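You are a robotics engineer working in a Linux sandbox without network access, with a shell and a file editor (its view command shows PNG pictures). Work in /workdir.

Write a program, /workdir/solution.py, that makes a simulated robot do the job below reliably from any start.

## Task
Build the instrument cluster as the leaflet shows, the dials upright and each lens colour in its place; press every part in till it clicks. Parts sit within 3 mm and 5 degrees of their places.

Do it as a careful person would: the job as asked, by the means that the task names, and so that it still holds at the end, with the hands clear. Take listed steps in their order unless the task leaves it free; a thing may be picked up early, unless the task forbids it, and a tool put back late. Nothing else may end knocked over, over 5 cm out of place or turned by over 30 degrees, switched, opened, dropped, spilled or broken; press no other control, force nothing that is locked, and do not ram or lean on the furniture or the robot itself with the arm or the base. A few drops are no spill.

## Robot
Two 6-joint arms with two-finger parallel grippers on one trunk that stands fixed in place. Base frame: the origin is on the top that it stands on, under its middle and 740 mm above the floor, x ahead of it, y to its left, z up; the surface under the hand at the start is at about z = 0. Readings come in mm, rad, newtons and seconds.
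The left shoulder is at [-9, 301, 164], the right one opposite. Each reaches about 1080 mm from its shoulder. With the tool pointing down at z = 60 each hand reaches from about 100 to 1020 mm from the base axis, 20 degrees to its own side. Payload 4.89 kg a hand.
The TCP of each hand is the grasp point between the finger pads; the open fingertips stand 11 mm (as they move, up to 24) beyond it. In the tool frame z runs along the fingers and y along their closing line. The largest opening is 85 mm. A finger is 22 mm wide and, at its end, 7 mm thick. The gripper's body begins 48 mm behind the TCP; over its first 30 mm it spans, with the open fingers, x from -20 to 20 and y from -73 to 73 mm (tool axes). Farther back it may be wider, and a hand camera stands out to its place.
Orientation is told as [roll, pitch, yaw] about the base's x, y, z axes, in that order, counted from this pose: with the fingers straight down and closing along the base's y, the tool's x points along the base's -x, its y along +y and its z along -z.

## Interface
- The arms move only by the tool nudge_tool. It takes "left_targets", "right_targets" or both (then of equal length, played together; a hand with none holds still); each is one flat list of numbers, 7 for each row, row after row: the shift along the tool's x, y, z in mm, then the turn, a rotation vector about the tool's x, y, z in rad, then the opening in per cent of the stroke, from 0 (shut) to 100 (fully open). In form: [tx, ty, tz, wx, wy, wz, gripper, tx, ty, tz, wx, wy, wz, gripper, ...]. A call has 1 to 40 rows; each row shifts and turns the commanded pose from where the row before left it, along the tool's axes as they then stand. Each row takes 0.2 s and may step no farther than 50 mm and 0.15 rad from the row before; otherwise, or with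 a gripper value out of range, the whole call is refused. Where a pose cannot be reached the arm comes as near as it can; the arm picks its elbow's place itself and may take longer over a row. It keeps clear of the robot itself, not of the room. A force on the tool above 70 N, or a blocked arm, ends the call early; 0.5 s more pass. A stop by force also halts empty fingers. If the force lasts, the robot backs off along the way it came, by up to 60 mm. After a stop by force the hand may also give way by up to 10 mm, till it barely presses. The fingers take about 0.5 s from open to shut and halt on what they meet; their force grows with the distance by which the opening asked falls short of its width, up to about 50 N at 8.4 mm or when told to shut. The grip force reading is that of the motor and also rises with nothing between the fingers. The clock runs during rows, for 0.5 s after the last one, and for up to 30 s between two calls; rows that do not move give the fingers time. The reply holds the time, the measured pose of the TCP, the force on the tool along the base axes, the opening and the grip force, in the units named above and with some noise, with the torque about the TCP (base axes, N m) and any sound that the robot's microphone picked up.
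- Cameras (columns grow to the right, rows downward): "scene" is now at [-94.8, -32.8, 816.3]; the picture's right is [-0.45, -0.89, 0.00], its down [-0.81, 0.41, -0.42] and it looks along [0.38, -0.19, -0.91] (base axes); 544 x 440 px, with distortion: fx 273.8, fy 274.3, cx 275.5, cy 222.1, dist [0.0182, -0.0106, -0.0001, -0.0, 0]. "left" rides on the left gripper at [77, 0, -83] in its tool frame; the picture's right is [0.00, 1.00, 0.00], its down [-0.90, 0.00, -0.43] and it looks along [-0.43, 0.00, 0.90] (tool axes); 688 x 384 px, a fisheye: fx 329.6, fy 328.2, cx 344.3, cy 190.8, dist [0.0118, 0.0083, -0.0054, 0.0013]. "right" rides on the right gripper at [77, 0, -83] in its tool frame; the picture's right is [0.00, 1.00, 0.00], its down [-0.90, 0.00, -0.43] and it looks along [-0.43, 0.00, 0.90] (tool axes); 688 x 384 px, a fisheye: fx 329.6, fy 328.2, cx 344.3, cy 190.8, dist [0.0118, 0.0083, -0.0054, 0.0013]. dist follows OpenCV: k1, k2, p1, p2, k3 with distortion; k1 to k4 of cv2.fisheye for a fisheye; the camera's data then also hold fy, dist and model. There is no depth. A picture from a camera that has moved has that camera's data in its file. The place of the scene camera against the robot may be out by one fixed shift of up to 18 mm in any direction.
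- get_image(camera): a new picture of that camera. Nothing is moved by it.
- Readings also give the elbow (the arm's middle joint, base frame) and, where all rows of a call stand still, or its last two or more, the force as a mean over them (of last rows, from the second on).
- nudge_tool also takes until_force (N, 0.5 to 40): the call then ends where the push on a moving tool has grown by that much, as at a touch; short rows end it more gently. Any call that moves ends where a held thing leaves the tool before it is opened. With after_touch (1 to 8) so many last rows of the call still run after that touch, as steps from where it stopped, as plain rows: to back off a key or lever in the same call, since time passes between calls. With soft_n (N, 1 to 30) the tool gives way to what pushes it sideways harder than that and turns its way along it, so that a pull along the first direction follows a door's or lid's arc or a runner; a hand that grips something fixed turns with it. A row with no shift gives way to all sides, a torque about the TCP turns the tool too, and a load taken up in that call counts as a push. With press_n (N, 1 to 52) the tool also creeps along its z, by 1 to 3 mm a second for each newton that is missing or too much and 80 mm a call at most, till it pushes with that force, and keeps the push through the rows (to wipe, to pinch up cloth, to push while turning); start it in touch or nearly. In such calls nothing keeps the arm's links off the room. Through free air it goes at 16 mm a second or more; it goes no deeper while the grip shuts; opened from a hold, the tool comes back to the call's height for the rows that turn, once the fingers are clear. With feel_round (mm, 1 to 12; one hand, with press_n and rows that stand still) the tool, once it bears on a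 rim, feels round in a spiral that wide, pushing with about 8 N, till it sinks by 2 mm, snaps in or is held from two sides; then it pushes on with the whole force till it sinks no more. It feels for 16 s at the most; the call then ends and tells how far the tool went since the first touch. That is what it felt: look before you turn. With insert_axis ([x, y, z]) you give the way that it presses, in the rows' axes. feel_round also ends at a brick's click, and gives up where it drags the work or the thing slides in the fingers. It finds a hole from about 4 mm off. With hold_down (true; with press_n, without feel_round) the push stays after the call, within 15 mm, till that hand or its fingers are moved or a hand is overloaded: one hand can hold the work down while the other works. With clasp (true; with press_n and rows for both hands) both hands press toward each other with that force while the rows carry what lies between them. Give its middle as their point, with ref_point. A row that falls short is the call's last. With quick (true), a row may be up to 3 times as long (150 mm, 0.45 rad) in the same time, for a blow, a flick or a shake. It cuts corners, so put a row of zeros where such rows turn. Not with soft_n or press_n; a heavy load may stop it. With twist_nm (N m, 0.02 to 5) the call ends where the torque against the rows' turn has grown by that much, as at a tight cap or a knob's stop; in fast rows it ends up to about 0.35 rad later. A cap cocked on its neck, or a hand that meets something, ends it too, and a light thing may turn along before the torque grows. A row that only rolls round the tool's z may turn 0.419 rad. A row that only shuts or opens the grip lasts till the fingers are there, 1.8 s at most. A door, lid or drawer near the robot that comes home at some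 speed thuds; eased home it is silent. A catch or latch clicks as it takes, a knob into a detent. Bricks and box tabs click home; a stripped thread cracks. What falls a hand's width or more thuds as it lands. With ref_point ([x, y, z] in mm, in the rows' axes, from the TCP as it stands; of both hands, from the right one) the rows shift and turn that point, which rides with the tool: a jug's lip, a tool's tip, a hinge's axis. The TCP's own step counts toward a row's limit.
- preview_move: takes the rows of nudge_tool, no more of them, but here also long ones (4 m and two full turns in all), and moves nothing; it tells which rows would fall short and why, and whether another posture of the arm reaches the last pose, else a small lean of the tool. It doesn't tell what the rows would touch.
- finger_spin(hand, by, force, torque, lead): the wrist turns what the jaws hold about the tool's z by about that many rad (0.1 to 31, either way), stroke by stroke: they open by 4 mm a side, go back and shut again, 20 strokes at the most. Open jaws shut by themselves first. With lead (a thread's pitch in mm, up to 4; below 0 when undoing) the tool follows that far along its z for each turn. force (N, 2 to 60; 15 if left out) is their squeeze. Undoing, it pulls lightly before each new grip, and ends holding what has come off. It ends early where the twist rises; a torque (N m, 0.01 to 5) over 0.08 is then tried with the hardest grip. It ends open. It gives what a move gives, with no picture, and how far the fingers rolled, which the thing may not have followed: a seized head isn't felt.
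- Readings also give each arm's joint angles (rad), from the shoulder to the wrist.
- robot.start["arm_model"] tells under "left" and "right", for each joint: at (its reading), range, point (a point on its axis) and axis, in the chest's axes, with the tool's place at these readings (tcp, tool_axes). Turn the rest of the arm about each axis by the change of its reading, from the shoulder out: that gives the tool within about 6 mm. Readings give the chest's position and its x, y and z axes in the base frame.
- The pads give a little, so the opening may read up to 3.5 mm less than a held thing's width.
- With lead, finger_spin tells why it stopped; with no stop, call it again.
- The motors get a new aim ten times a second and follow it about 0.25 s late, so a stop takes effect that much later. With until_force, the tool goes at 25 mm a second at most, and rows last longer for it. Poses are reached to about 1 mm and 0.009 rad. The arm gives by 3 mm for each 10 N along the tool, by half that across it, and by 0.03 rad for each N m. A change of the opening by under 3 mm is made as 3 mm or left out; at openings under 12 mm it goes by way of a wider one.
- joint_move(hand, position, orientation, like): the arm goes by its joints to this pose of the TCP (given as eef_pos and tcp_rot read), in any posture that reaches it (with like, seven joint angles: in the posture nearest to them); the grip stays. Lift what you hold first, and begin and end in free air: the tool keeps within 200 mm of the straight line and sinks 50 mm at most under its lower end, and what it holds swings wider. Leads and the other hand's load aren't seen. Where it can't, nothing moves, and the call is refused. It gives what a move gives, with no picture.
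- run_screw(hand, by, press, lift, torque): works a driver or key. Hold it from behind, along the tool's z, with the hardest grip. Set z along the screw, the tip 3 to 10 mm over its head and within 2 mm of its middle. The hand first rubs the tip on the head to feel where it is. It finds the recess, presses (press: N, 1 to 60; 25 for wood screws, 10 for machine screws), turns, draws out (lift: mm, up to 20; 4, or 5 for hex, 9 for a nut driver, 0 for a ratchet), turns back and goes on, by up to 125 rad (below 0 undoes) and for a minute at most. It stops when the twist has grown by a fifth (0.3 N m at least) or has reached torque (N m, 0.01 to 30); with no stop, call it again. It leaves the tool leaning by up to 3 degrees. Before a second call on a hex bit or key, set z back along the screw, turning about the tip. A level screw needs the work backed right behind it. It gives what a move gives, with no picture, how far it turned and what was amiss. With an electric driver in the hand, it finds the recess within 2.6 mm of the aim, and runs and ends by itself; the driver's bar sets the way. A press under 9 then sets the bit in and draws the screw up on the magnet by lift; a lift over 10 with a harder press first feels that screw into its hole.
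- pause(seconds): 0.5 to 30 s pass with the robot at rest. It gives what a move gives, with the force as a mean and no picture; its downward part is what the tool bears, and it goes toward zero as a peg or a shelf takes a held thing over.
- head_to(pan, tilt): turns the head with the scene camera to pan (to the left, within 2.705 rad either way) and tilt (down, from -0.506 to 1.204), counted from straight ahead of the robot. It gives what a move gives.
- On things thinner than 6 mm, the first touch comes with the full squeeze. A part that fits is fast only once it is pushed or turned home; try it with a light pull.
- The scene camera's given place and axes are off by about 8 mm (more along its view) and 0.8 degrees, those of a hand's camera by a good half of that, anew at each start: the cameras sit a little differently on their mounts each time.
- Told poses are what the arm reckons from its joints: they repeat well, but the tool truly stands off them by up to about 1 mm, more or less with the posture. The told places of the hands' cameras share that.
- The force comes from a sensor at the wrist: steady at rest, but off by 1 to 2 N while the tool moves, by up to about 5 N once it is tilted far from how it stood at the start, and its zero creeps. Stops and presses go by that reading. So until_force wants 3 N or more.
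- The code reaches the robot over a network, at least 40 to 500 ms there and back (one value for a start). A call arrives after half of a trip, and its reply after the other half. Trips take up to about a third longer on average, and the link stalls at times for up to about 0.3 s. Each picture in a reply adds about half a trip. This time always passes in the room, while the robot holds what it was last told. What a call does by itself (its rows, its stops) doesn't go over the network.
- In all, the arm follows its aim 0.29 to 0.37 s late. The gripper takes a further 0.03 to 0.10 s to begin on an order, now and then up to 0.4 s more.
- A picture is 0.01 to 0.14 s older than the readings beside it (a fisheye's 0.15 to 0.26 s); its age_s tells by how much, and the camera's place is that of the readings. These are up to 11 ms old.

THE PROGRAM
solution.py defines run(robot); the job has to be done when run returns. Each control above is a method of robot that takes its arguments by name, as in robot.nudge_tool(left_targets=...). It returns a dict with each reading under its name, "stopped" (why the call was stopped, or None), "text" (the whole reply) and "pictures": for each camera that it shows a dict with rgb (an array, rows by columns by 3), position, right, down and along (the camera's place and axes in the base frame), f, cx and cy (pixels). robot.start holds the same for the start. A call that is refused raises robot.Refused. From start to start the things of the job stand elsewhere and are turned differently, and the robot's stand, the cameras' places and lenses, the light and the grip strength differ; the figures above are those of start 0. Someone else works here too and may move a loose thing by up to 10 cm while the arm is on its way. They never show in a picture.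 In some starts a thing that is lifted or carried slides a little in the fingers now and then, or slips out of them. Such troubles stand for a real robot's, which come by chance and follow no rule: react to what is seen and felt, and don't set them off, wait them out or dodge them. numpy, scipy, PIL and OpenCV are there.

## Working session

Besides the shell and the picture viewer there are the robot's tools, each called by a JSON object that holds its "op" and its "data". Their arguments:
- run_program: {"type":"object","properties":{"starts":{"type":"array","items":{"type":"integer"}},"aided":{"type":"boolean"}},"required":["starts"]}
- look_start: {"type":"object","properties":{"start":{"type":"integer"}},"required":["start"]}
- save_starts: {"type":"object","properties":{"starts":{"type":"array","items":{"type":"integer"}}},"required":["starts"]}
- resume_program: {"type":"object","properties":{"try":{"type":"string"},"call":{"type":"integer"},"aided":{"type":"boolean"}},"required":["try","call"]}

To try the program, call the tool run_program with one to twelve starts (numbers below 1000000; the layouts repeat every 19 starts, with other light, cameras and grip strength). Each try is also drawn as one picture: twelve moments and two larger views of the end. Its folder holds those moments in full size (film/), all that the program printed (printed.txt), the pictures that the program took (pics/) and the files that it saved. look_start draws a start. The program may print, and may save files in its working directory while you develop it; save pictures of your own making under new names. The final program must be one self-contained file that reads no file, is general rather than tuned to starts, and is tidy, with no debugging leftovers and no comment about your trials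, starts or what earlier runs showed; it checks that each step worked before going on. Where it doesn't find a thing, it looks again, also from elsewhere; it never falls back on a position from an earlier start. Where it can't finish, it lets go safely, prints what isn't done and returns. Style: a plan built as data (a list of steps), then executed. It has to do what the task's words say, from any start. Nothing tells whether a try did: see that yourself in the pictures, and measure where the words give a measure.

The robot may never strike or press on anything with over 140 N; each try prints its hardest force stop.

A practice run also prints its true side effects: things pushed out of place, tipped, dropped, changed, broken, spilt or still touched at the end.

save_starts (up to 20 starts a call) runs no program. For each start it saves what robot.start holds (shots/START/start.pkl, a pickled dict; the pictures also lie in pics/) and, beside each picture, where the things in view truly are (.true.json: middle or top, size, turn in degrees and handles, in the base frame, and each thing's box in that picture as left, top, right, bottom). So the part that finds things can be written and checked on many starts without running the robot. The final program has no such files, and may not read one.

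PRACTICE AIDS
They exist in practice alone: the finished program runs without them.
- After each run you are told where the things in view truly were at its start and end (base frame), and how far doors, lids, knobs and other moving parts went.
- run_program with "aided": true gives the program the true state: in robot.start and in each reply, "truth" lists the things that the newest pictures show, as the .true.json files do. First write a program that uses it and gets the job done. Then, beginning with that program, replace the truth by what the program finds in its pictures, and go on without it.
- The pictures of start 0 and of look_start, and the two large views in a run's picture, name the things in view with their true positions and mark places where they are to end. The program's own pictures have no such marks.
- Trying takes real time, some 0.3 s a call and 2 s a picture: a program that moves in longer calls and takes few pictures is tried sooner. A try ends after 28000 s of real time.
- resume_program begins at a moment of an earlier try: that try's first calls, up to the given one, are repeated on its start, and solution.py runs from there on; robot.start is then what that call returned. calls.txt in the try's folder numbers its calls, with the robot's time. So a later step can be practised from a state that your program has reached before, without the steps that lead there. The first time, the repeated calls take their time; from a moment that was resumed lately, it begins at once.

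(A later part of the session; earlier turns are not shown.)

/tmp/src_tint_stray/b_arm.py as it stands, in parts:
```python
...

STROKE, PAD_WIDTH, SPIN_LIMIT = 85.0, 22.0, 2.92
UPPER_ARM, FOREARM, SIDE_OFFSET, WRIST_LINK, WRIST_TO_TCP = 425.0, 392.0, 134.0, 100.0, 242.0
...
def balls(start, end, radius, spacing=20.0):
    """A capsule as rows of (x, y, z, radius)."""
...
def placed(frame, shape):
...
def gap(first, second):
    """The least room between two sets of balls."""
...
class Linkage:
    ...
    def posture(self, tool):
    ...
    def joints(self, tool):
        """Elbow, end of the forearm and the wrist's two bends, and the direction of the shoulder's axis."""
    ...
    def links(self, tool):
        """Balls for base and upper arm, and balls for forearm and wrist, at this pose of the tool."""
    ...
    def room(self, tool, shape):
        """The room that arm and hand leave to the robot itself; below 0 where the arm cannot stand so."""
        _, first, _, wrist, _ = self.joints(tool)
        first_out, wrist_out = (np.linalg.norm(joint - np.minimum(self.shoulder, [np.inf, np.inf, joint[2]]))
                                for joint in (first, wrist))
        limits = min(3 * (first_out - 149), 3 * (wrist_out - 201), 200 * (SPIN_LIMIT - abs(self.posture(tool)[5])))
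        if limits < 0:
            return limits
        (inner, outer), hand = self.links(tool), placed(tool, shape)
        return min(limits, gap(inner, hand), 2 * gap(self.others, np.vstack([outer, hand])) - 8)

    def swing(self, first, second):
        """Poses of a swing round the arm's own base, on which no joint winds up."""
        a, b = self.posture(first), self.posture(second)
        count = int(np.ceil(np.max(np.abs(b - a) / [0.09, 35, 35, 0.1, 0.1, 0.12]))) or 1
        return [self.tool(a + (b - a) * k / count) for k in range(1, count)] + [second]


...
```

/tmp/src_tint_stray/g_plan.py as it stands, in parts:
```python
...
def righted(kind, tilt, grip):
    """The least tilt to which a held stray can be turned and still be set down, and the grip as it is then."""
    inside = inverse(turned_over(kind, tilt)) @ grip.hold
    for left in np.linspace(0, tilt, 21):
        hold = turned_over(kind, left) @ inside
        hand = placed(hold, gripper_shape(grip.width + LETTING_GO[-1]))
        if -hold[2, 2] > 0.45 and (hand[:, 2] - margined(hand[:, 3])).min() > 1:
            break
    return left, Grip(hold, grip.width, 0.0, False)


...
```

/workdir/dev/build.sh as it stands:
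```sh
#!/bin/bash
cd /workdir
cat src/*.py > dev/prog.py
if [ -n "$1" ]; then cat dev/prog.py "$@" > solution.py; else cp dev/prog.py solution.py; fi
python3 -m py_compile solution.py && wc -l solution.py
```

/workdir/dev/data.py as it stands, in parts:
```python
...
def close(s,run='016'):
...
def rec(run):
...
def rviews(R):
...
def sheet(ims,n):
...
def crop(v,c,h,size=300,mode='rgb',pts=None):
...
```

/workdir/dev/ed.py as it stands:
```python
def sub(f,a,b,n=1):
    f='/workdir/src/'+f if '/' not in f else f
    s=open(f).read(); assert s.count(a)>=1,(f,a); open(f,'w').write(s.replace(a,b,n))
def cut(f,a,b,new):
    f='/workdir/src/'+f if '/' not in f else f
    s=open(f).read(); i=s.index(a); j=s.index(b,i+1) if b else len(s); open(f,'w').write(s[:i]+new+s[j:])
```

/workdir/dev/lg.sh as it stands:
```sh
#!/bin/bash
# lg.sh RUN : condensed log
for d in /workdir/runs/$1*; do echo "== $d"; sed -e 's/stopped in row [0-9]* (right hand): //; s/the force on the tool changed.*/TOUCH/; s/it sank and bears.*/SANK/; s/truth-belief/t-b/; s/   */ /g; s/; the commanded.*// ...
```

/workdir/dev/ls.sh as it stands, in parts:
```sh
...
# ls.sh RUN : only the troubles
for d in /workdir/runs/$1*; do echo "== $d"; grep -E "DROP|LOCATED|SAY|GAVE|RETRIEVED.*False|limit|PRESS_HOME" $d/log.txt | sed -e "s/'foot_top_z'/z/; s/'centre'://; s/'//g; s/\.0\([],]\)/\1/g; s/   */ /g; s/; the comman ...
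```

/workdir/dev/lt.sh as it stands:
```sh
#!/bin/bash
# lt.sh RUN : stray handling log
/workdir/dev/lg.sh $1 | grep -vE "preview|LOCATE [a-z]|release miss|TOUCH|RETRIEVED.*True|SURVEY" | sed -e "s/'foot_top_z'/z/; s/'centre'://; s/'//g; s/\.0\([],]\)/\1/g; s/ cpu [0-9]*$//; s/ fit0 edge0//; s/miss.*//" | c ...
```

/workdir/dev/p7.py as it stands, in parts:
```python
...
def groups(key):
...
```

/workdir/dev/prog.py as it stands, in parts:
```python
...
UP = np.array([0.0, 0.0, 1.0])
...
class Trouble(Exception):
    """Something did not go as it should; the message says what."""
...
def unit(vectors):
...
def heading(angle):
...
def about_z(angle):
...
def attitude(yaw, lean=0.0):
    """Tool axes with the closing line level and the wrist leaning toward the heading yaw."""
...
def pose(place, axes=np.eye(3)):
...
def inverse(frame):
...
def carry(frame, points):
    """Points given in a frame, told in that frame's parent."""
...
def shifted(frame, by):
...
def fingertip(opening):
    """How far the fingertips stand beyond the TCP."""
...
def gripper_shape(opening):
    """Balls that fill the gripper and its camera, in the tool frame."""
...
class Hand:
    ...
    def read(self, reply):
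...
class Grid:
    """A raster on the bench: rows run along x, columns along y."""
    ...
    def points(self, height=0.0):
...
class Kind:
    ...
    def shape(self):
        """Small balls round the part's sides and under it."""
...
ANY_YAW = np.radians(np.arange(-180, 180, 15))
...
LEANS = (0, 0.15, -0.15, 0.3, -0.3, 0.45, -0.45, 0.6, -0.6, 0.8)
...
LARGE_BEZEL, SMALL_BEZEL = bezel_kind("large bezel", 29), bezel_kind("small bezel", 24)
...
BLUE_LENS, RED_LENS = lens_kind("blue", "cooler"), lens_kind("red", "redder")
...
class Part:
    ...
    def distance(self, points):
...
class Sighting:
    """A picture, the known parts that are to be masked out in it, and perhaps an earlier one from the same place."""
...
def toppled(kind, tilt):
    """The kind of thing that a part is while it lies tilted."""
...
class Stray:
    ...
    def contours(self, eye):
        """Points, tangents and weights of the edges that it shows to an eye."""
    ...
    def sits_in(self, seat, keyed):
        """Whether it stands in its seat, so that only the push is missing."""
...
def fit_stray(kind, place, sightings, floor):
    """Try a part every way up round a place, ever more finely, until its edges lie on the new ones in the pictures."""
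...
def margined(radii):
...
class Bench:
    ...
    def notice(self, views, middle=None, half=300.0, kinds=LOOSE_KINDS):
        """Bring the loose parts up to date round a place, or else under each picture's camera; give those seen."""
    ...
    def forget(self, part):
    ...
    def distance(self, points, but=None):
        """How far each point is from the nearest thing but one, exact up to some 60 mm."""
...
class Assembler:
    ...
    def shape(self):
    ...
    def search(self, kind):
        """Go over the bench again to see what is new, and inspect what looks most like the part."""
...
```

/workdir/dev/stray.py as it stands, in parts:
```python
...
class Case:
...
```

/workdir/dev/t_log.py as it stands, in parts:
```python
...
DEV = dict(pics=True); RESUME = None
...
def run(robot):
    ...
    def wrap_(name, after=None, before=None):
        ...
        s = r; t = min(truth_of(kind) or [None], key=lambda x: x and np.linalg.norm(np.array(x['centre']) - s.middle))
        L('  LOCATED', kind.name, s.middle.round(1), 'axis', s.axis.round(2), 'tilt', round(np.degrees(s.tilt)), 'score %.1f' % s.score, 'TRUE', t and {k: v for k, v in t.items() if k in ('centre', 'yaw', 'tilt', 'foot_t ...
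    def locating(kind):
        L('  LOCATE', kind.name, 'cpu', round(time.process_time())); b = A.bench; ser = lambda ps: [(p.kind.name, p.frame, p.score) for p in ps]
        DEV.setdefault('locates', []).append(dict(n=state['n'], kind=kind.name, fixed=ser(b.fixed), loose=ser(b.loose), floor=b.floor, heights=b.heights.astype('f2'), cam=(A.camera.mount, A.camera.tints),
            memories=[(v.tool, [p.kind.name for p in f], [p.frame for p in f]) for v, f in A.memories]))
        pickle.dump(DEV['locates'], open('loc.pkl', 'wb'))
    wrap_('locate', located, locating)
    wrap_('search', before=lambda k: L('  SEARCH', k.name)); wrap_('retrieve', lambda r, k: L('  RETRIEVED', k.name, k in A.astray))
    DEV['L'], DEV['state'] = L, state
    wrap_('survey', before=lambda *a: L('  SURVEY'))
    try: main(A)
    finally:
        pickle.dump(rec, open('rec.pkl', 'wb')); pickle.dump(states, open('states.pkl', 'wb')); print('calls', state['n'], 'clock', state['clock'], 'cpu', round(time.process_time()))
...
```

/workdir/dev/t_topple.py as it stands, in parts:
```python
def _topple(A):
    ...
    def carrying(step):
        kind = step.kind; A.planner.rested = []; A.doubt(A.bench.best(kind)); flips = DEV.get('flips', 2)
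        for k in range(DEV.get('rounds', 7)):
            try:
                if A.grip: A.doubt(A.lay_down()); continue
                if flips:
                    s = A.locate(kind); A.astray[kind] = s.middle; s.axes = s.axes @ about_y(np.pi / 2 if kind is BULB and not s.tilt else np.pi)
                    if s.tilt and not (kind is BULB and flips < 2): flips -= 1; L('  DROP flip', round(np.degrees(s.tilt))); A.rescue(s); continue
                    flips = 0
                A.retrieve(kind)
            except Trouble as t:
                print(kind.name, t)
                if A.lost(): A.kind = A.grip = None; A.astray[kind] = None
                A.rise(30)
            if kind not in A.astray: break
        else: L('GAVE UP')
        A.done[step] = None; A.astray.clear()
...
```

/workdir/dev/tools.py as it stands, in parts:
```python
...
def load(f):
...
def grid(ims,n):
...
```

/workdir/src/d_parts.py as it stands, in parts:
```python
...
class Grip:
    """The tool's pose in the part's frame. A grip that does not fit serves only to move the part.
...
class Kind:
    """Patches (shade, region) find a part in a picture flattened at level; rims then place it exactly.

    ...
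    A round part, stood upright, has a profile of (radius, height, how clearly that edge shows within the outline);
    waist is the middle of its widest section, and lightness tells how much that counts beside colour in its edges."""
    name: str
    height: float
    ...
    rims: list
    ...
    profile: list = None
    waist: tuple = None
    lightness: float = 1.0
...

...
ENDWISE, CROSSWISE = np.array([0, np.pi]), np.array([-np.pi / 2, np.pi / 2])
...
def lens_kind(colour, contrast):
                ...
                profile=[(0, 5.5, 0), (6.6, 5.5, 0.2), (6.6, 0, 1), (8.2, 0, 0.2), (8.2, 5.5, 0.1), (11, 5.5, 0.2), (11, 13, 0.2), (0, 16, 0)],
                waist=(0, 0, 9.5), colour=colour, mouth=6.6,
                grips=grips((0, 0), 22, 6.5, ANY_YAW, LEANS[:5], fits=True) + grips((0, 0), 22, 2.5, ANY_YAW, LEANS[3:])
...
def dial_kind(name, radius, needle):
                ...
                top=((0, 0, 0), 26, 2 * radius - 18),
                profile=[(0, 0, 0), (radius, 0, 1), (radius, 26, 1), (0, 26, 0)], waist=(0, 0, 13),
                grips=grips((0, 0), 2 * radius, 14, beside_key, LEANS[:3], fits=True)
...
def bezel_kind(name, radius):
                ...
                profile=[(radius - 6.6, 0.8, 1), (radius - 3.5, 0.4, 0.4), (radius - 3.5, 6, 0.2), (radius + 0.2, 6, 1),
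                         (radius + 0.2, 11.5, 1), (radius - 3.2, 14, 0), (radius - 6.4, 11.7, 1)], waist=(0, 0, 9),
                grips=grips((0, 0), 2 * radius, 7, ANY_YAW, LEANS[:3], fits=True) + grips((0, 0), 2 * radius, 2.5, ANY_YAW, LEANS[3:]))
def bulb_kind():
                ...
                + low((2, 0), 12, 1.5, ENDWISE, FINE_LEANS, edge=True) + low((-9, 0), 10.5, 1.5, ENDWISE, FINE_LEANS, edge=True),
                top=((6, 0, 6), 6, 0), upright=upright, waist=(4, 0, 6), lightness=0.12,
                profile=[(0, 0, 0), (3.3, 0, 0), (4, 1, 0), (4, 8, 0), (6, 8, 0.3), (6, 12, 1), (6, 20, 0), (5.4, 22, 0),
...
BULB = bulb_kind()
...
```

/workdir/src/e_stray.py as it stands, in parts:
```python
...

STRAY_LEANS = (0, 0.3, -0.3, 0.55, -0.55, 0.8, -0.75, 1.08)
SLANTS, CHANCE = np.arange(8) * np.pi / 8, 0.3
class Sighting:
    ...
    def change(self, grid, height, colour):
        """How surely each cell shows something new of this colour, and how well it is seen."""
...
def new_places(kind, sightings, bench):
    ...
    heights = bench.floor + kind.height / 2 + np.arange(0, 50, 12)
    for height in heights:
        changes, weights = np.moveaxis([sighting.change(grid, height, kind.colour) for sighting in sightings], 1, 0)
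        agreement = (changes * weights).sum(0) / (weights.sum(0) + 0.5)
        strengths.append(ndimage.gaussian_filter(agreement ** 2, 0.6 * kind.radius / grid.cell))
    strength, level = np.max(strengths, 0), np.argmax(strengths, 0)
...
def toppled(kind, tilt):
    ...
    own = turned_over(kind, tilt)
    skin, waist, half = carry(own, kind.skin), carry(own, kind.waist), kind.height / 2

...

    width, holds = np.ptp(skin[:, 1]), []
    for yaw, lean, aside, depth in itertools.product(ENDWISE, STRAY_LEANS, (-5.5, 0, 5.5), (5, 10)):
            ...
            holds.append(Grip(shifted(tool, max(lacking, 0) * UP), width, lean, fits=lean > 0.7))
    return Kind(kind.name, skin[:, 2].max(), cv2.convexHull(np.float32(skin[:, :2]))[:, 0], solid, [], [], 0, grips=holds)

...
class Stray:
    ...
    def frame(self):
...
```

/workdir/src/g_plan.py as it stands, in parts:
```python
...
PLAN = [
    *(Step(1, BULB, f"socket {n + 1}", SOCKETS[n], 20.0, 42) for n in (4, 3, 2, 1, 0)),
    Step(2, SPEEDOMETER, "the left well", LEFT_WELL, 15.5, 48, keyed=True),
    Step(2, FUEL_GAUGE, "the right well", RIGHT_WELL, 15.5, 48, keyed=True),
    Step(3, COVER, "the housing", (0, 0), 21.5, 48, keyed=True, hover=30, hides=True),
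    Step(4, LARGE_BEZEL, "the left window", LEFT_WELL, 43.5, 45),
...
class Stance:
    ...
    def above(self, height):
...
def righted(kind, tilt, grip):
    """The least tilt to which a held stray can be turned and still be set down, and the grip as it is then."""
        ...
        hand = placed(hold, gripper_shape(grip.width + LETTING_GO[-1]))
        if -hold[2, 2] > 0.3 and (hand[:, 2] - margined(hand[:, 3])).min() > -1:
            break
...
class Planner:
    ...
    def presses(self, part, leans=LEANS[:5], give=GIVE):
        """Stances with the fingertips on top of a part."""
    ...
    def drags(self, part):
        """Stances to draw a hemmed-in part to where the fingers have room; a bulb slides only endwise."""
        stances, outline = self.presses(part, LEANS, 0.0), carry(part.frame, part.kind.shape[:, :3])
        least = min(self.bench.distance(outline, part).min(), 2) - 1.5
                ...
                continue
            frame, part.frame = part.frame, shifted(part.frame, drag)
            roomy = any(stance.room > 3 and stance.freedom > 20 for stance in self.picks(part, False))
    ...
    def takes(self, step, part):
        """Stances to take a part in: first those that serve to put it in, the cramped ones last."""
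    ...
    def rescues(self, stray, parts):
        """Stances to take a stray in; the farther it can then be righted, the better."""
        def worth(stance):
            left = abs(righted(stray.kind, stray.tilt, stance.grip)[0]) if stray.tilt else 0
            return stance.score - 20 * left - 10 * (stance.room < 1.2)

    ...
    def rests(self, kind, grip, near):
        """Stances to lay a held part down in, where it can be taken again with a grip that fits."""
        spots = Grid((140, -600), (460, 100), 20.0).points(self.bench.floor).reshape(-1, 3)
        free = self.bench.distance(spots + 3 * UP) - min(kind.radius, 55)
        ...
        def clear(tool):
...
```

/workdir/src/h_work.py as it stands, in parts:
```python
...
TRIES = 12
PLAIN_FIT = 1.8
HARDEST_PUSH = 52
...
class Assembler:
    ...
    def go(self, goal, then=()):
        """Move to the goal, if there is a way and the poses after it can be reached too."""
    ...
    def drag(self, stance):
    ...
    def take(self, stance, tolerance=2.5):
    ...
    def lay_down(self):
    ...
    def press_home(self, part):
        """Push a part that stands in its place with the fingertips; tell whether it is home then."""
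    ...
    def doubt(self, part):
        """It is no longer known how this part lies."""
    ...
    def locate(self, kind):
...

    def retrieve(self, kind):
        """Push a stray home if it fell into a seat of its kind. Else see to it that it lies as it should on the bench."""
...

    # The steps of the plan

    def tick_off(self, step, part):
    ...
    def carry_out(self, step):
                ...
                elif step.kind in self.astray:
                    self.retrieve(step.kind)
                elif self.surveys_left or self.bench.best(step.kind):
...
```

```bash
cd /workdir/dev; python3 - <<'E'
from ed import *
cut('b_arm.py','        _, first, _, wrist, _ = self.joints(tool)','    def swing(','''        elbow, first, middle, wrist, _ = self.joints(tool)
        first_out, wrist_out = (np.linalg.norm(joint - np.minimum(self.shoulder, [np.inf, np.inf, joint[2]]))
                                for joint in (first, wrist))
        roll, spin = np.abs(self.posture(tool)[4:])
        limits = min(3 * (first_out - 149), 3 * (wrist_out - 201), 200 * (SPIN_LIMIT - spin), 200 * (ROLL_LIMIT - roll))
        if limits < 0:
            return limits
        (inner, outer), hand = self.links(tool), placed(tool, shape)
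        forearm = np.vstack([balls(first, (first + elbow) / 2, 50), balls(first, middle, 50)])
        return min(limits, gap(inner, hand), 2 * gap(forearm, hand) - 40,
                   2 * gap(self.others, np.vstack([outer, hand])) - 8)

''')
sub('b_arm.py',"STROKE, PAD_WIDTH, SPIN_LIMIT = 85.0, 22.0, 2.92","STROKE, PAD_WIDTH, SPIN_LIMIT, ROLL_LIMIT = 85.0, 22.0, 2.92, 1.2")
sub('g_plan.py',"-hold[2, 2] > 0.3 and","-hold[2, 2] > 0.45 and")
sub('g_plan.py',"Grid((140, -600), (460, 100), 20.0)","Grid((140, -600), (460, 20), 20.0)")
sub('e_stray.py',"""    for height in heights:
        changes, weights = np.moveaxis([sighting.change(grid, height, kind.colour) for sighting in sightings], 1, 0)
""","""    for height in heights:
        changes, weights = np.reshape([sighting.change(grid, height, kind.colour) for sighting in sightings],
                                      (-1, 2, *grid.points().shape[:2])).swapaxes(0, 1)
""")
E
./build.sh
cat d1.py | head -50
```

```text
1799 solution.py
"""dry run of the planner on true layouts"""
from data import *
import time
from multiprocessing import Pool
cv2.setNumThreads(1)
def world(s):
    f=f'/tmp/w{s}.pkl'
    if not os.path.exists(f):
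        V,tr,b=prep(s); pickle.dump((tr,b.floor,[p.frame for p in b.fixed]),open(f,'wb'))
    tr,floor,F=pickle.load(open(f,'rb')); b=Bench(); b.floor=floor; b.fixed=[Part(HOUSING,F[0]),Part(RACK,F[1])]
    b.loose=[true_part(t) for t in tr if kind_of(t['name'])]
    for p in b.loose: p.frame[2,3]=floor; p.score=1
    b.heap_up(pickle.load(open(f'/tmp/bench{s}.pkl','rb'))[1]*~b.shadow([0,0,1e6])); return b
def one(s):
    b=world(s); pl=Planner(LK,b); at=aimed(np.r_[300,-250,330.],attitude(0,.25)); out=[]; t0=time.time()
    H=[]
    def go(goal,shape,loaded=False):
        a=at
        if loaded:
            outward=(placed(a,shape)[:,:3]-LK.shoulder)*[1,1,0]; d=np.linalg.norm(outward,axis=1); lack=106-d.min()
            if lack>0: a=shifted(a,2*UP+lack*outward[d.argmin()]/d.min())
        w=next(pl.ways(a,goal,shape,loaded),None)
        if w and loaded: H.extend((placed(t,shape)[:,2]-shape[:,3]).min() for t in w[1:-2])
        return w is not None
    for st in PLAN:
        parts=[p for p in b.loose if p.kind is st.kind]; part=parts[0]; tag=st.kind.name[:3]
        for k in range(4):
            for t in itertools.islice(pl.takes(st,part),25):
                lp=t.lookout
                if b.room(placed(lp,gripper_shape(70.)))>=3 and go(lp,gripper_shape(70.)): break
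            else: tag+='!NOTAKE%s'%part.place[:2].round().astype(int).tolist(); b.forget(part); break
            if t.grip.drag is not None: part.frame=shifted(part.frame,t.grip.drag); tag+='D%d'%np.linalg.norm(t.grip.drag); continue
            b.forget(part); at=t.tool; sh=np.vstack([gripper_shape(t.grip.width),load_shape(st.kind,t.grip)])
            tag+=('F' if not t.grip.fits else '')+('(r%.1f)'%t.room if t.room<2 else '')
            for u in itertools.islice(pl.seats(st,t.grip) if t.grip.fits else pl.rests(st.kind,t.grip,at[:3,3]),12):
                if go(shifted(u.tool,13*UP),sh,True): break
            else: tag+='!NOPUT'; break
            at=shifted(u.tool,25*UP)
            if t.grip.fits: b.fixed.append(u.part); tag+='(s%.1f)'%u.room if u.room<1.5 else ''; break
            part=u.part; b.loose.append(part)
        out.append(tag)
    print(s,int(time.time()-t0),' '.join(out),np.percentile(H,[25,50,75,95]).round(),flush=True)
if __name__=='__main__': Pool(2).map(one,list(map(int,sys.argv[1:])),1)
```

```bash
cd /workdir/dev; python3 - <<'E'
from data import *
import re
rows=[]
for d in sorted(glob.glob('/workdir/runs/0[23]*')):
    if not os.path.exists(d+'/log.txt'): continue
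    L=open(d+'/log.txt').read().split('\n')
    for i,l in enumerate(L):
        m=re.search(r'take at \[ *(-?\d+) +(-?\d+) +(-?\d+)\] az(-?\d+) lean(-?[\d.]+) w(\d+)',l)
        if not m: continue
        x,y,z,az,lean,w=map(float,m.groups()); t=pose([x,y,15],attitude(np.radians(az),lean))
        elbow, first, middle, wrist, aside = LK.joints(t); h=placed(t,gripper_shape(w+14)); g=gap(np.vstack([balls(first,(first+elbow)/2,50),balls(first,middle,50)]),h)
        if g<30: rows.append((round(g),round(LK.posture(t)[4],2),d[-11:],re.sub(' +',' ',' '.join(L[i+1:i+2]))[:100]))
for r in sorted(rows)[:22]: print(r)
print(len(rows))
E
grep -h "limit" ../runs/0[23]*/log.txt | cut -c1-140 | head; grep -l "limit" ../runs/0[23]*/log.txt
```

```text
(-12, np.float64(-0.98), '033_start82', ' 220 411 gripped 12.0')
(-12, np.float64(-0.97), '030_start73', ' 166 300 gripped 12.0')
(-12, np.float64(-0.95), '030_start76', ' 127 223 gripped 12.0')
(-12, np.float64(-0.94), '030_start78', ' 83 132 gripped 12.2')
(-12, np.float64(-0.94), '033_start90', ' 134 203 gripped 11.9')
(-12, np.float64(-0.94), '037_start21', ' 82 134 gripped 12.0')
(-11, np.float64(-0.99), '037_start25', ' 184 330 gripped 12.1')
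(-10, np.float64(-1.0), '037_start25', ' 114 170 gripped 12.1')
(-9, np.float64(-1.0), '033_start85', ' 217 428 gripped 12.0')
(-9, np.float64(-0.91), '030_start78', ' 221 432 gripped 12.2')
(-8, np.float64(-1.01), '030_start80', ' 178 311 gripped 11.9')
(-8, np.float64(-1.01), '037_start23', ' 663 1403 gripped 12.1')
(-8, np.float64(-0.9), '033_start90', ' 265 466 gripped 11.9')
(-7, np.float64(-1.01), '037_start28', ' 184 355 gripped 12.0')
(-6, np.float64(-0.89), '033_start83', ' 240 367 gripped 12.4')
(-6, np.float64(-0.89), '037_start26', ' 225 390 gripped 12.0')
(-5, np.float64(-0.88), '030_start78', ' 184 355 gripped 12.2')
(-4, np.float64(-0.87), '033_start96', ' 101 150 gripped 12.1')
(-1, np.float64(-0.84), '033_start90', ' 151 246 gripped 11.9')
(0, np.float64(-0.84), '33_start100', ' 175 358 gripped 12.0')
(1, np.float64(-0.82), '33_start100', ' 82 148 gripped 12.0')
(2, np.float64(-1.03), '030_start76', ' 225 457 gripped 12.0')
46
 290   588     {'press_n': 52} [ 354.9 -319.8   65.1] F [0. 1. 3.] w 36.3 ['heard: snap'] stopped in row 7 (right hand): the force on the to
 276   541     {} [ 351.  -219.6   44.6] F [-2. -2.  4.] w 55.0 [] stopped in row 2 (right hand): the force on the tool passed its limit at 
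 371   738     {'press_n': 52} [ 353.7 -219.7   80.2] F [ 2. -1.  2.] w 36.3 ['heard: snap'] stopped in row 6 (right hand): the force on the
 402   794     {} [ 146.6 -289.    37.6] F [ 2. -0.  7.] w 18.3 [] stopped in row 1 (right hand): the force on the tool passed its limit at 
 402   794   SAY The green lens for hole 2: stopped in row 1 (right hand): the force on the tool passed its limit at 70 N (the readings are 
 264   538     {'press_n': 52} [ 353.6 -220.9   65.1] F [0. 0. 1.] w 37.2 ['heard: snap'] stopped in row 6 (right hand): the force on the to
 429   819     {} [ 166.9 -188.4   32.8] F [-2. -0.  5.] w 41.1 [] stopped in row 1 (right hand): the force on the tool passed its limit at 
 429   819   SAY The small bezel for the right window: stopped in row 1 (right hand): the force on the tool passed its limit at 70 N (the re
 309   566     {'press_n': 52} [ 353.6 -220.2   64.9] F [0. 0. 2.] w 36.8 [] stopped in row 5 (right hand): the force on the tool passed its
1421  2354     {'press_n': 52} [ 305.4 -369.8   82.1] F [-1.  1.  5.] w 43.7 [] stopped in row 5 (right hand): the force on the tool passed 
../runs/027_start63/log.txt
../runs/030_start72/log.txt
../runs/033_start85/log.txt
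../runs/033_start89/log.txt
../runs/037_start20/log.txt
../runs/037_start28/log.txt
```

```bash
cd /workdir/dev; python3 - <<'E'
from ed import *
cut('b_arm.py','        forearm = np.vstack(','    def swing(','''        return min(limits, gap(inner, hand), 2 * gap(self.others, np.vstack([outer, hand])) - 8)

''')
sub('b_arm.py',"elbow, first, middle, wrist, _ = self.joints(tool)\n        first_out","_, first, _, wrist, _ = self.joints(tool)\n        first_out")
E
./build.sh; python3 /tmp/r1.py | grep -E "180"; python3 - <<'E'
import sys; sys.path.insert(0,'/workdir/dev')
from data import *
import re
L=open('/workdir/runs/041_start89/log.txt').read().split('\n')
print([l for l in L if 'SEARCH' in l or 'LOCATE' in l][:12])
R=rec('041'); V=rviews(R); S=pickle.load(open('/workdir/runs/041_start89/loc.pkl','rb')); ims=[]
for a,b,k,c in ((184,210,RED_LENS,(280,20,12)),(306,322,SMALL_BEZEL,(470,23,8))):
    vs=[v for r,v in zip(R,V) if a<r['n']<=b]; s=fit_stray(k,np.array(c,float),[Sighting(v,[]) for v in vs],1.0); print(len(vs),s.middle,s.axis,s.score)
    ims+=[crop(v,c,50,180,pts=s.contours(v.place)[0]) for v in vs]; ims+=[ims[0]*0]*(-len(ims)%7)
sheet(ims,7)
E
```

```text
1797 solution.py
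red lens 180 24 {0: (117, 63), 0.3: (114, 49), -0.3: (102, 61), 0.55: (111, 37), -0.55: (111, 37), 0.8: (99, 35), -0.75: (102, 35), 1.08: (87, 31)}
small bezel 180 20 {0: (117, 63), 0.3: (111, 52), -0.3: (102, 61), 0.55: (96, 52), -0.55: (87, 61), 0.8: (84, 50), -0.75: (75, 62), 1.08: (69, 49)}
large bezel 180 20 {0: (117, 63), 0.3: (111, 52), -0.3: (102, 61), 0.55: (96, 52), -0.55: (87, 61), 0.8: (81, 53), -0.75: (75, 62), 1.08: (66, 52)}
fuel gauge 180 84 {0: (117, 63), 0.3: (108, 55), -0.3: (102, 61), 0.55: (93, 55), -0.55: (87, 61), 0.8: (78, 56), -0.75: (75, 62), 1.08: (63, 55)}
speedometer 180 84 {0: (117, 63), 0.3: (105, 58), -0.3: (102, 61), 0.55: (93, 55), -0.55: (87, 61), 0.8: (78, 56), -0.75: (75, 62), 1.08: (63, 55)}
['  74    86   LOCATE red lens cpu 24', "  98   142   LOCATED red lens [ 434.  -244.9    8.2] axis [-0.04  0.    1.  ] tilt 0 score 4.5 TRUE {'centre': [434.0, -245.0, 8.0], 'yaw': 75.0, 'tilt': 0, 'foot_top_z': [0.0, 16.0]} cpu 26", ' 113   173   LOCATE red lens cpu 27', " 133   206   LOCATED red lens [420.5 -39.1  11.1] axis [-0.5   0.87  0.  ] tilt 90 score 3.0 TRUE {'centre': [420.0, -39.0, 11.0], 'yaw': -150.0, 'tilt': 90, 'foot_top_z': [0.0, 22.0]} cpu 29", ' 151   240   LOCATE red lens cpu 29', " 171   273   LOCATED red lens [376.8  24.6   7.1] axis [ 0.  0. -1.] tilt 180 score 4.0 TRUE {'centre': [377.0, 25.0, 8.0], 'yaw': -150.0, 'tilt': 180, 'foot_top_z': [0.0, 16.0]} cpu 31", ' 186   301   LOCATE red lens cpu 32', ' 210   341   SEARCH red lens', " 306   486   LOCATED red lens [270.7  44.    8.2] axis [-0.04 -0.04  1.  ] tilt 0 score 5.5 TRUE {'centre': [270.0, 44.0, 8.0], 'yaw': 68.0, 'tilt': 0, 'foot_top_z': [0.0, 16.0]} cpu 56", ' 306   486   LOCATE small bezel cpu 57', ' 322   511   SEARCH small bezel', " 410   642   LOCATED small bezel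 [470.8  23.    7.8] axis [0. 0. 1.] tilt 0 score 2.3 TRUE {'centre': [470.0, 23.0, 7.0], 'yaw': 119.0, 'tilt': 0, 'foot_top_z': [0.0, 14.0]} cpu 81"]
6 [270.575   25.      11.3125] [1.82586773e-16 9.93956098e-01 1.09778301e-01] -2.230403081185468
4 [470.7  23.    7.8] [0. 0. 1.] 1.5225296737364074
```

View /workdir/pics/a.png

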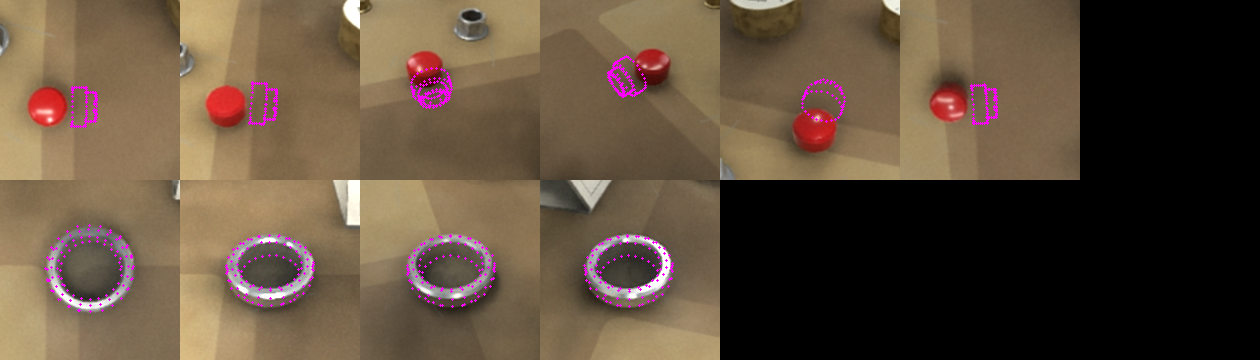

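```bash
cd /workdir/dev; python3 - <<'E'
from ed import *
f='h_work.py'
sub(f,"PLAIN_FIT = 1.8","PLAIN_FIT = 1.3")
cut(f,"    def retrieve(self, kind):","    # The steps of the plan",'''    def retrieve(self, step):
        """Push a stray home if it fell into a seat of its kind; else see to it that it lies properly on the bench."""
        kind = step.kind
        stray = self.locate(kind)
        self.astray[kind] = stray.middle
        for other in (other for other in PLAN if other.kind is kind and other not in self.done):
            seat = self.planner.seat(other)
            if stray.sits_in(seat, other.keyed) and self.press_home(seat):
                return self.tick_off(other, seat)
        if not stray.tilt and stray.lowest < self.bench.floor + 3:
            if any(part.kind is kind for part in self.bench.notice(stray.views[:4], stray.middle, 10)):
                del self.astray[kind]
                return
        self.rescue(step, stray)

    def rescue(self, step, stray):
        """Bring a stray to a free place on the bench and turn it right way up, or as far as one grip allows."""
        parts = stray.parts()
        self.vain.append(stray.middle)
        self.bench.loose.append(parts[0])
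        try:
            self.hand.opening = 70.0
            stances = self.planner.rescues(stray, parts) if stray.tilt else self.planner.takes(step, parts[0])
            stance = next((stance for stance in itertools.islice(stances, 30)
                           if self.go(stance.above(45), then=[stance.tool])), None)
            if not stance:
                raise Trouble("the hand cannot get at it")
            if stance.grip.drag is not None:
                self.drag(stance)
                return self.doubt(stance.part)
            self.take(stance, tolerance=6)
        finally:
            self.bench.forget(parts[0])
        self.vain.clear()
        if stray.tilt:
            left, self.grip = righted(stray.kind, stray.tilt, self.grip)
            self.kind = toppled(stray.kind, left)
        self.doubt(self.lay_down())

''')
sub(f,"self.retrieve(step.kind)","self.retrieve(step)")
sub('g_plan.py',"left = abs(righted(stray.kind, stray.tilt, stance.grip)[0]) if stray.tilt else 0","left = abs(righted(stray.kind, stray.tilt, stance.grip)[0])")
sub('g_plan.py','"""Stances to take a stray in;','"""Stances to take a toppled part in;')
sub('../dev/t_log.py',"lambda r, k: L('  RETRIEVED', k.name, k in A.astray))","lambda r, k: L('  RETRIEVED', k.kind.name, k.kind in A.astray)); wrap_('come_down', before=lambda u: A.astray and L('  rescue', D(u)))")
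sub('../dev/t_topple.py',"A.rescue(s)","A.rescue(step, s)"); sub('../dev/t_topple.py',"A.retrieve(kind)","A.retrieve(step)")
E
cat > /tmp/cfg.py <<'E'
DEV.update(drops=4, pool=range(7), late=1.0, wild=0.3, last=7)
E
./build.sh dev/t_log.py dev/t_drop.py /tmp/cfg.py
```

```text
1938 solution.py
```

{"op": "run_program", "data": {"starts": [86], "aided": true}}

```text
start 86: the program ran to its end; ended at 2209 s after 1409 calls; force stops 0; side effects: none; picture: runs/044_start86/film.png
truly, at the start (base frame, mm): warning bulb middle [223.0, -116.0, 6.0], turned 9.0 degrees; warning bulb middle [167.0, -381.0, 6.0], turned -146.0 degrees; warning bulb middle [137.0, -262.0, 6.0], turned -123.0 degrees; warning bulb middle [338.0, -433.0, 6.0], turned 74.0 degrees; warning bulb middle [454.0, -268.0, 6.0], turned -67.0 degrees; speedometer middle [75.0, -157.0, 13.0], turned -16.0 degrees; fuel gauge middle [407.0, 26.0, 13.0], turned 37.0 degrees; cluster cover middle [217.0, -497.0, 20.0], turned -7.0 degrees; large bezel middle [405.0, -76.0, 7.0], turned -32.0 degrees; small bezel middle [462.0, -182.0, 7.0], turned 20.0 degrees; orange lens middle [439.0, -322.0, 8.0], turned -83.0 degrees; green lens middle [157.0, -335.0, 8.0], turned 144.0 degrees; blue lens middle [390.0, -449.0, 8.0], turned 49.0 degrees; red lens middle [382.0, -511.0, 8.0], turned 33.0 degrees; orange lens middle [261.0, -347.0, 8.0], turned -31.0 degrees; leaflet middle [613.0, -224.0, 133.0], turned -88.0 degrees
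truly, at the end (base frame, mm): warning bulb middle [307.0, -319.0, 32.0], turned 61.0 degrees; warning bulb middle [307.0, -223.0, 32.0], turned 59.0 degrees; warning bulb middle [307.0, -255.0, 32.0], turned 58.0 degrees; warning bulb middle [300.0, -275.0, 26.0], turned 13.0 degrees; warning bulb middle [307.0, -287.0, 32.0], turned -8.0 degrees; speedometer middle [356.0, -220.0, 29.0], turned -90.0 degrees; fuel gauge middle [356.0, -297.0, 29.0], turned -90.0 degrees; cluster cover middle [217.0, -497.0, 20.0], turned -7.0 degrees; large bezel middle [405.0, -76.0, 7.0], turned -32.0 degrees; small bezel middle [462.0, -182.0, 7.0], turned 20.0 degrees; orange lens middle [439.0, -322.0, 8.0], turned -83.0 degrees; green lens middle [157.0, -335.0, 8.0], turned 144.0 degrees; blue lens middle [390.0, -449.0, 8.0], turned 49.0 degrees; red lens middle [382.0, -511.0, 8.0], turned 33.0 degrees; orange lens middle [261.0, -347.0, 8.0], turned -31.0 degrees; leaflet middle [621.0, -226.0, 133.0], turned -89.0 degrees
The bulb for socket 5: the held thing left the tool.
The bulb for socket 4: the held thing left the tool.
The bulb for socket 4: the hand cannot get at it.
The bulb for socket 4: the hand cannot get at it.
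The bulb for socket 4: it is not to be found.
The bulb for socket 2: the held thing left the tool.
The bulb for socket 1: it is never where it was seen.
The bulb for socket 1: it is never where it was seen.
The bulb for socket 1: the hand cannot get at it.
The bulb for socket 1: the hand cannot get at it.
The fuel gauge for the right well: the held thing left the tool.
calls 1409 clock 2209.3 cpu 330
```

```bash
cd /workdir; sed -i 's/preview|LOCATE \[a-z\]/preview|LOCATE [a-z]| take |gripped|lowered|press_n/' dev/lt.sh; dev/lt.sh 044
```

```text
== /workdir/runs/044_start86
 74 83 STEP bulb socket 5
 99 144 DROP bulb from [ 302. -316. 67.]
 102 148 SAY The bulb for socket 5: the held thing left the tool.
 103 150 SEARCH bulb
 201 281 LOCATED bulb [ 258.4 -289. 6.9] axis [0.99 0.11 0. ] tilt 0 score 3.6 TRUE { [259, -289, 6], yaw: 97, tilt: 90, z: [0, 13]}
 201 281 RETRIEVED bulb False
 218 315 STEP bulb socket 4
 248 366 DROP bulb from [ 301. -284. 89.]
 251 370 SAY The bulb for socket 4: the held thing left the tool.
 252 371 SEARCH bulb
 375 540 LOCATED bulb [ 303. -273.4 25.7] axis [ 0.85 0.33 -0.41] tilt 24 score -0.3 TRUE { [303, -273, 25], yaw: 0, tilt: 117, z: [14, 37]}
 375 540 SAY The bulb for socket 4: the hand cannot get at it.
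 405 589 SEARCH bulb
 549 798 LOCATED bulb [ 261.6 -553.6 11.7] axis [ 0.67 0. -0.74] tilt 48 score 0.5 TRUE { [167, -381, 6], yaw: -146, tilt: 90, z: [0, 12]}
 549 798 SAY The bulb for socket 4: the hand cannot get at it.
 578 843 SEARCH bulb
 730 1068 SAY The bulb for socket 4: it is not to be found.
 778 1172 PRESS_HOME bulb True
 778 1172 STEP bulb socket 3
 808 1235 STEP bulb socket 2
 835 1290 DROP bulb from [ 306. -226. 94.]
 838 1293 SAY The bulb for socket 2: the held thing left the tool.
 839 1295 SEARCH bulb
 935 1427 LOCATED bulb [ 176. -281.7 7.8] axis [-0.58 -0.8 -0.15] tilt 0 score 2.5 TRUE { [176, -281, 6], yaw: -32, tilt: 90, z: [0, 13]}
 935 1427 RETRIEVED bulb False
 976 1504 STEP bulb socket 1
1056 1632 SAY The bulb for socket 1: it is never where it was seen.
1134 1745 SAY The bulb for socket 1: it is never where it was seen.
1200 1853 SAY The bulb for socket 1: the hand cannot get at it.
1228 1902 SAY The bulb for socket 1: the hand cannot get at it.
1229 1909 GAVE UP the bulb would not go into socket 1
1229 1909 STEP speedometer the left well
1244 1940 STEP fuel gauge the right well
1256 1963 DROP fuel gauge from [ 349. -300. 56.]
1259 1967 SAY The fuel gauge for the right well: the held thing left the tool.
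1260 1968 SEARCH fuel gauge
1357 2113 LOCATED fuel gauge [ 352.6 -297.1 32.8] axis [ 0.15 -0.04 0.99] tilt 0 score 3.0 TRUE { [354, -297, 33], yaw: -105, tilt: 9, z: [16, 50]}
1359 2122 rescue at [ 353 -297 20] az0 lean0.00 w45 fit1 edge0 room5.0 free40
1392 2169 LOCATED fuel gauge [ 459.3 -402.9 13.2] axis [0. 0. 1.] tilt 0 score 3.6 TRUE { [461, -404, 13], yaw: -124, tilt: 0, z: [0, 26]}
1392 2169 RETRIEVED fuel gauge False
1409 2209 SAY calls 1409 clock 2209.3
```

```bash
cd /workdir/dev; python3 mkcases.py 044 | cut -c1-150; python3 - <<'E'
from stray import *
c=Case('044_86_01'); ims=[crop(v,c.at,40,260) for v in c.close[:5]]; sheet(ims,5)
print(carry(inverse(c.bench.fixed[0].frame),c.at))
E
```

```text
044_86_00 bulb 18 5 [259.0, -289.0, 6.0] 97.0 90 [0.0, 13.0] housing [ 337. -255.]
044_86_01 bulb 18 10 [303.0, -273.0, 25.0] 0.0 117 [14.0, 37.0] housing [ 337. -255.]
044_86_04 bulb 18 4 [176.0, -281.0, 6.0] -32.0 90 [0.0, 13.0] housing [ 337. -255.]
044_86_05 fuel gauge 18 6 [354.0, -297.0, 33.0] -105.0 9 [16.0, 50.0] housing [ 337. -255.]
044_86_06 fuel gauge 0 6 [461.0, -404.0, 13.0] -124.0 0 [0.0, 26.0] housing [ 337. -255.]
[-34.47510807 -17.76833176  24.05325857]
```

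View /workdir/pics/a.png

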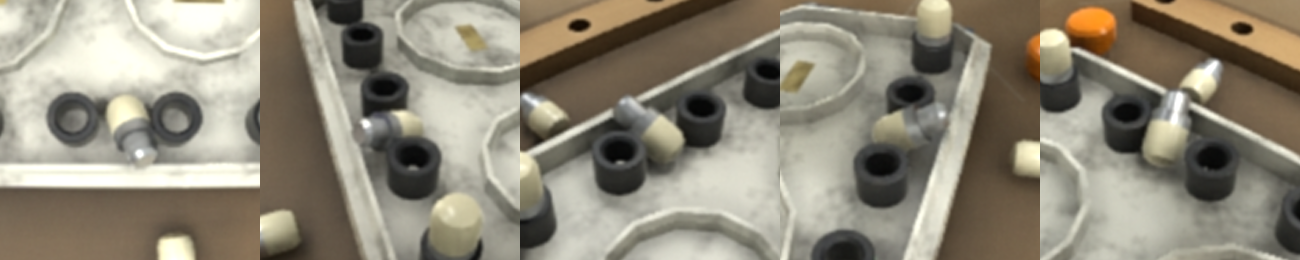

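```bash
cd /workdir/dev; python3 - <<'E'
from ed import *
f='e_stray.py'
sub(f,"skin, waist, half = carry(own, kind.skin), carry(own, kind.waist), kind.height / 2","skin, half = carry(own, kind.skin), kind.height / 2")
cut(f,"    width, holds = np.ptp","    return Kind(kind.name, skin",'''    holds = []
    for (waist, width), yaw, lean, (aside, depth) in itertools.product(kind.waists, ENDWISE, STRAY_LEANS, PAD_SPOTS):
        axes, tip = attitude(yaw, lean), fingertip(width)
        tool = pose(carry(own, waist) - axes @ [aside, 0, tip - depth], axes)
        lacking = 1.5 - carry(tool, [[side * PAD_WIDTH / 2, 0, tip] for side in (-1, 1)])[:, 2].min()
        if lacking < 4.5:
            holds.append(Grip(shifted(tool, max(lacking, 0) * UP), width, lean, fits=lean > 0.7, edge=depth < 5))
''')
sub(f,"STRAY_LEANS =","PAD_SPOTS = [*itertools.product((-5.5, 0, 5.5), (5, 10)), (-8, 2.5), (0, 2.5), (8, 2.5)]\nSTRAY_LEANS =")
f='d_parts.py'
sub(f,"waist: tuple = None","waists: list = None")
sub(f,"waist is the middle of its widest section, and","waists are (middle, width) of the sections that can be gripped, and")
sub(f,"waist=(0, 0, 9.5)","waists=[((0, 0, 9.5), 22)]"); sub(f,"waist=(0, 0, 13)","waists=[((0, 0, 13), 2 * radius)]"); sub(f,"waist=(0, 0, 9)","waists=[((0, 0, 9), 2 * radius)]")
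sub(f,"waist=(4, 0, 6)","waists=[((7, 0, 6), 12), ((1, 0, 6), 12), ((-9, 0, 6), 9)]")
sub('g_plan.py',"return stance.score - 20 * left - 10 * (stance.room < 1.2)","return stance.score - 20 * left - 4 * stance.grip.edge - 20 * (stance.room < 1.2)")
E
./build.sh; cat > /tmp/h1.py <<'E'
import sys; sys.path.insert(0,'/workdir/dev')
from stray import *
D = lambda u: '%s lean%.2f w%d edge%d room%.1f free%d' % ('' if u.grip.drag is None else 'DRAG%s' % u.grip.drag.round(), u.grip.lean, u.grip.width, u.grip.edge, u.room, u.freedom)
for n in ('044_86_01','037_25_00','037_21_10','037_20_13','037_25_06'):
    c=Case(n); pl=Planner(LK,c.bench); s=fit_stray(c.kind,c.at,c.sightings+c.near,c.bench.floor); P=s.parts(); c.bench.loose.append(P[0]); t=time.time()
    st=list(itertools.islice(pl.rescues(s,P) if s.tilt else pl.takes(next(x for x in PLAN if x.kind is c.kind),P[0]),3)); print(n,round(np.degrees(s.tilt)),[D(u) for u in st],round(time.time()-t))
c=Case('044_86_01'); b=c.bench; pl=Planner(LK,b); H=b.fixed[0]; rng=np.random.default_rng(0); k=0
while k<14:
    u,v,a=rng.uniform(-44,15),rng.uniform(-75,75),rng.uniform(0,6.3); p=Part(BULB,H.frame@pose([u,v,15.5],about_z(a)))
    pts=carry(p.frame,np.array([[x,y,6] for x in (-11,-5,0,5,11) for y in (-4,4)]))
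    if b.distance(pts).min()<1: continue
    k+=1; b.loose.append(p); st=next(pl.takes(PLAN[0],p),None); b.loose.pop(); print(round(u),round(v),round(np.degrees(a)),st and D(st),end=' | ')
E
python3 /tmp/h1.py
```

```text
1803 solution.py
044_86_01 24 [] 1
037_25_00 0 ['DRAG[-39.  11.   0.] lean0.30 w0 edge0 room4.2 free40', 'DRAG[-39.  11.   0.] lean-0.30 w0 edge0 room4.2 free40', 'DRAG[-39.  11.   0.] lean0.30 w0 edge0 room3.5 free40'] 2
037_21_10 142 [' lean0.00 w22 edge0 room3.0 free40', ' lean-0.30 w22 edge1 room2.5 free35', ' lean0.00 w22 edge0 room3.0 free40'] 0
037_20_13 0 [' lean0.00 w58 edge0 room5.0 free40', ' lean0.00 w58 edge0 room5.0 free40', ' lean0.00 w58 edge0 room5.0 free40'] 1
037_25_06 36 [' lean0.00 w45 edge0 room5.0 free40', ' lean0.00 w45 edge0 room5.0 free40', ' lean0.00 w45 edge0 room5.0 free40'] 0
11 47 1 DRAG[70.  1.  0.] lean0.00 w0 edge0 room5.0 free40 | 14 28 235  lean-0.30 w12 edge0 room1.4 free40 | -3 -17 49  lean0.00 w12 edge1 room1.3 free40 | 9 -41 225  lean0.45 w10 edge1 room1.4 free40 | -24 -52 163 DRAG[-38.  12.   0.] lean0.15 w0 edge0 room2.1 free40 | -15 4 284  lean-0.07 w24 edge1 room1.2 free40 | -12 -9 336  lean0.45 w12 edge0 room1.4 free40 | 1 2 335  lean0.80 w24 edge0 room1.8 free40 | 8 -41 45  lean0.60 w12 edge0 room1.2 free40 | 8 47 241 DRAG[34. 61.  0.] lean0.00 w0 edge0 room5.0 free40 | 7 -38 51 DRAG[-44. -54.   0.] lean0.15 w0 edge0 room5.0 free40 | 8 -4 329  lean0.60 w10 edge1 room1.5 free40 | -17 1 285  lean0.30 w24 edge0 room1.5 free40 | 4 -2 357  lean0.80 w24 edge0 room1.9 free40 | 
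```

```bash
cd /workdir/dev; python3 - <<'E'
from ed import *
f='g_plan.py'
cut(f,"        stances, outline = self.presses(part, LEANS, 0.0)","            frame, part.frame = part.frame",'''        stances, outline = self.presses(part, LEANS, 0.0), part.kind.shape[:, :2]
        core = carry(part.frame, np.insert(outline - 2.5 * unit(outline), 2, 3.0, 1))
        least = np.clip(self.bench.distance(core, part).min() - 1, 0, 3)
        for length, yaw in itertools.product((12, 20, 40, 70), ENDWISE if part.kind is BULB else ANY_YAW[::2]):
            drag = length * heading(part.yaw + yaw)
            if self.bench.distance(np.linspace(core, core + drag, length // 2).reshape(-1, 3), part).min() <= least:
                continue
''')
E
./build.sh; cat >> /tmp/h1.py <<'E'
print()
c=Case('044_86_01'); pl=Planner(LK,c.bench); s=fit_stray(c.kind,c.at,c.sightings+c.near,c.bench.floor); P=s.parts(); c.bench.loose.append(P[0])
st=sorted(filter(None,(pl.stance(P[0],g) for g in P[0].kind.grips)),key=lambda u:-u.room)
for u in st[:3]:
    sh=placed(u.tool,gripper_shape(u.opening)); d=c.bench.distance(sh[:,:3])-margined(sh[:,3]); print(D(u),u.opening,carry(inverse(c.bench.fixed[0].frame),sh[d.argmin(),:3]).round(1),sh[d.argmin(),3])
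print(carry(inverse(c.bench.fixed[0].frame),carry(s.frame,[-9,0,6])))
E
python3 /tmp/h1.py
```

```text
1804 solution.py
044_86_01 24 [] 1
037_25_00 0 [] 1
037_21_10 142 [' lean0.00 w22 edge0 room3.0 free40', ' lean-0.30 w22 edge1 room2.5 free35', ' lean0.00 w22 edge0 room3.0 free40'] 0
037_20_13 0 [' lean0.00 w58 edge0 room5.0 free40', ' lean0.00 w58 edge0 room5.0 free40', ' lean0.00 w58 edge0 room5.0 free40'] 1
037_25_06 36 [' lean0.00 w45 edge0 room5.0 free40', ' lean0.00 w45 edge0 room5.0 free40', ' lean0.00 w45 edge0 room5.0 free40'] 0
11 47 1  lean0.45 w12 edge0 room-0.1 free40 | 14 28 235  lean-0.30 w12 edge0 room1.4 free40 | -3 -17 49  lean0.00 w12 edge1 room1.3 free40 | 9 -41 225  lean0.45 w10 edge1 room1.4 free40 | -24 -52 163 None | -15 4 284  lean-0.07 w24 edge1 room1.2 free40 | -12 -9 336  lean0.45 w12 edge0 room1.4 free40 | 1 2 335  lean0.80 w24 edge0 room1.8 free40 | 8 -41 45  lean0.60 w12 edge0 room1.2 free40 | 8 47 241  lean0.45 w12 edge0 room-0.5 free40 | 7 -38 51 None | 8 -4 329  lean0.60 w10 edge1 room1.5 free40 | -17 1 285  lean0.30 w24 edge0 room1.5 free40 | 4 -2 357  lean0.80 w24 edge0 room1.9 free40 | 
 lean0.00 w9 edge1 room-0.7 free40 23 [-35.7 -32.3  27.3] 1.0
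 lean0.00 w9 edge1 room-0.7 free40 23 [-28.2 -29.4  27.3] 1.0
 lean0.00 w9 edge1 room-0.7 free40 23 [-25.4 -28.3  27.3] 1.0
[-42.11009461 -21.40859076  28.59264019]
```

```bash
cd /workdir/dev; python3 - <<'E'
from ed import *
sub('e_stray.py',"PAD_SPOTS = [*itertools.product((-5.5, 0, 5.5), (5, 10)), (-8, 2.5), (0, 2.5), (8, 2.5)]","PAD_SPOTS = [*itertools.product((-5.5, 0, 5.5), (5, 10)), *itertools.product((-8, 0, 8), (1.5, 3))]")
E
./build.sh; python3 /tmp/h1.py | head -1; cp -r ../src /tmp/src_ctx_a; ./build.sh dev/t_log.py
```

```text
1804 solution.py
044_86_01 24 [' lean0.00 w9 edge1 room0.3 free40', ' lean0.00 w9 edge1 room0.3 free40', ' lean0.00 w9 edge1 room0.3 free40'] 1
1911 solution.py
```

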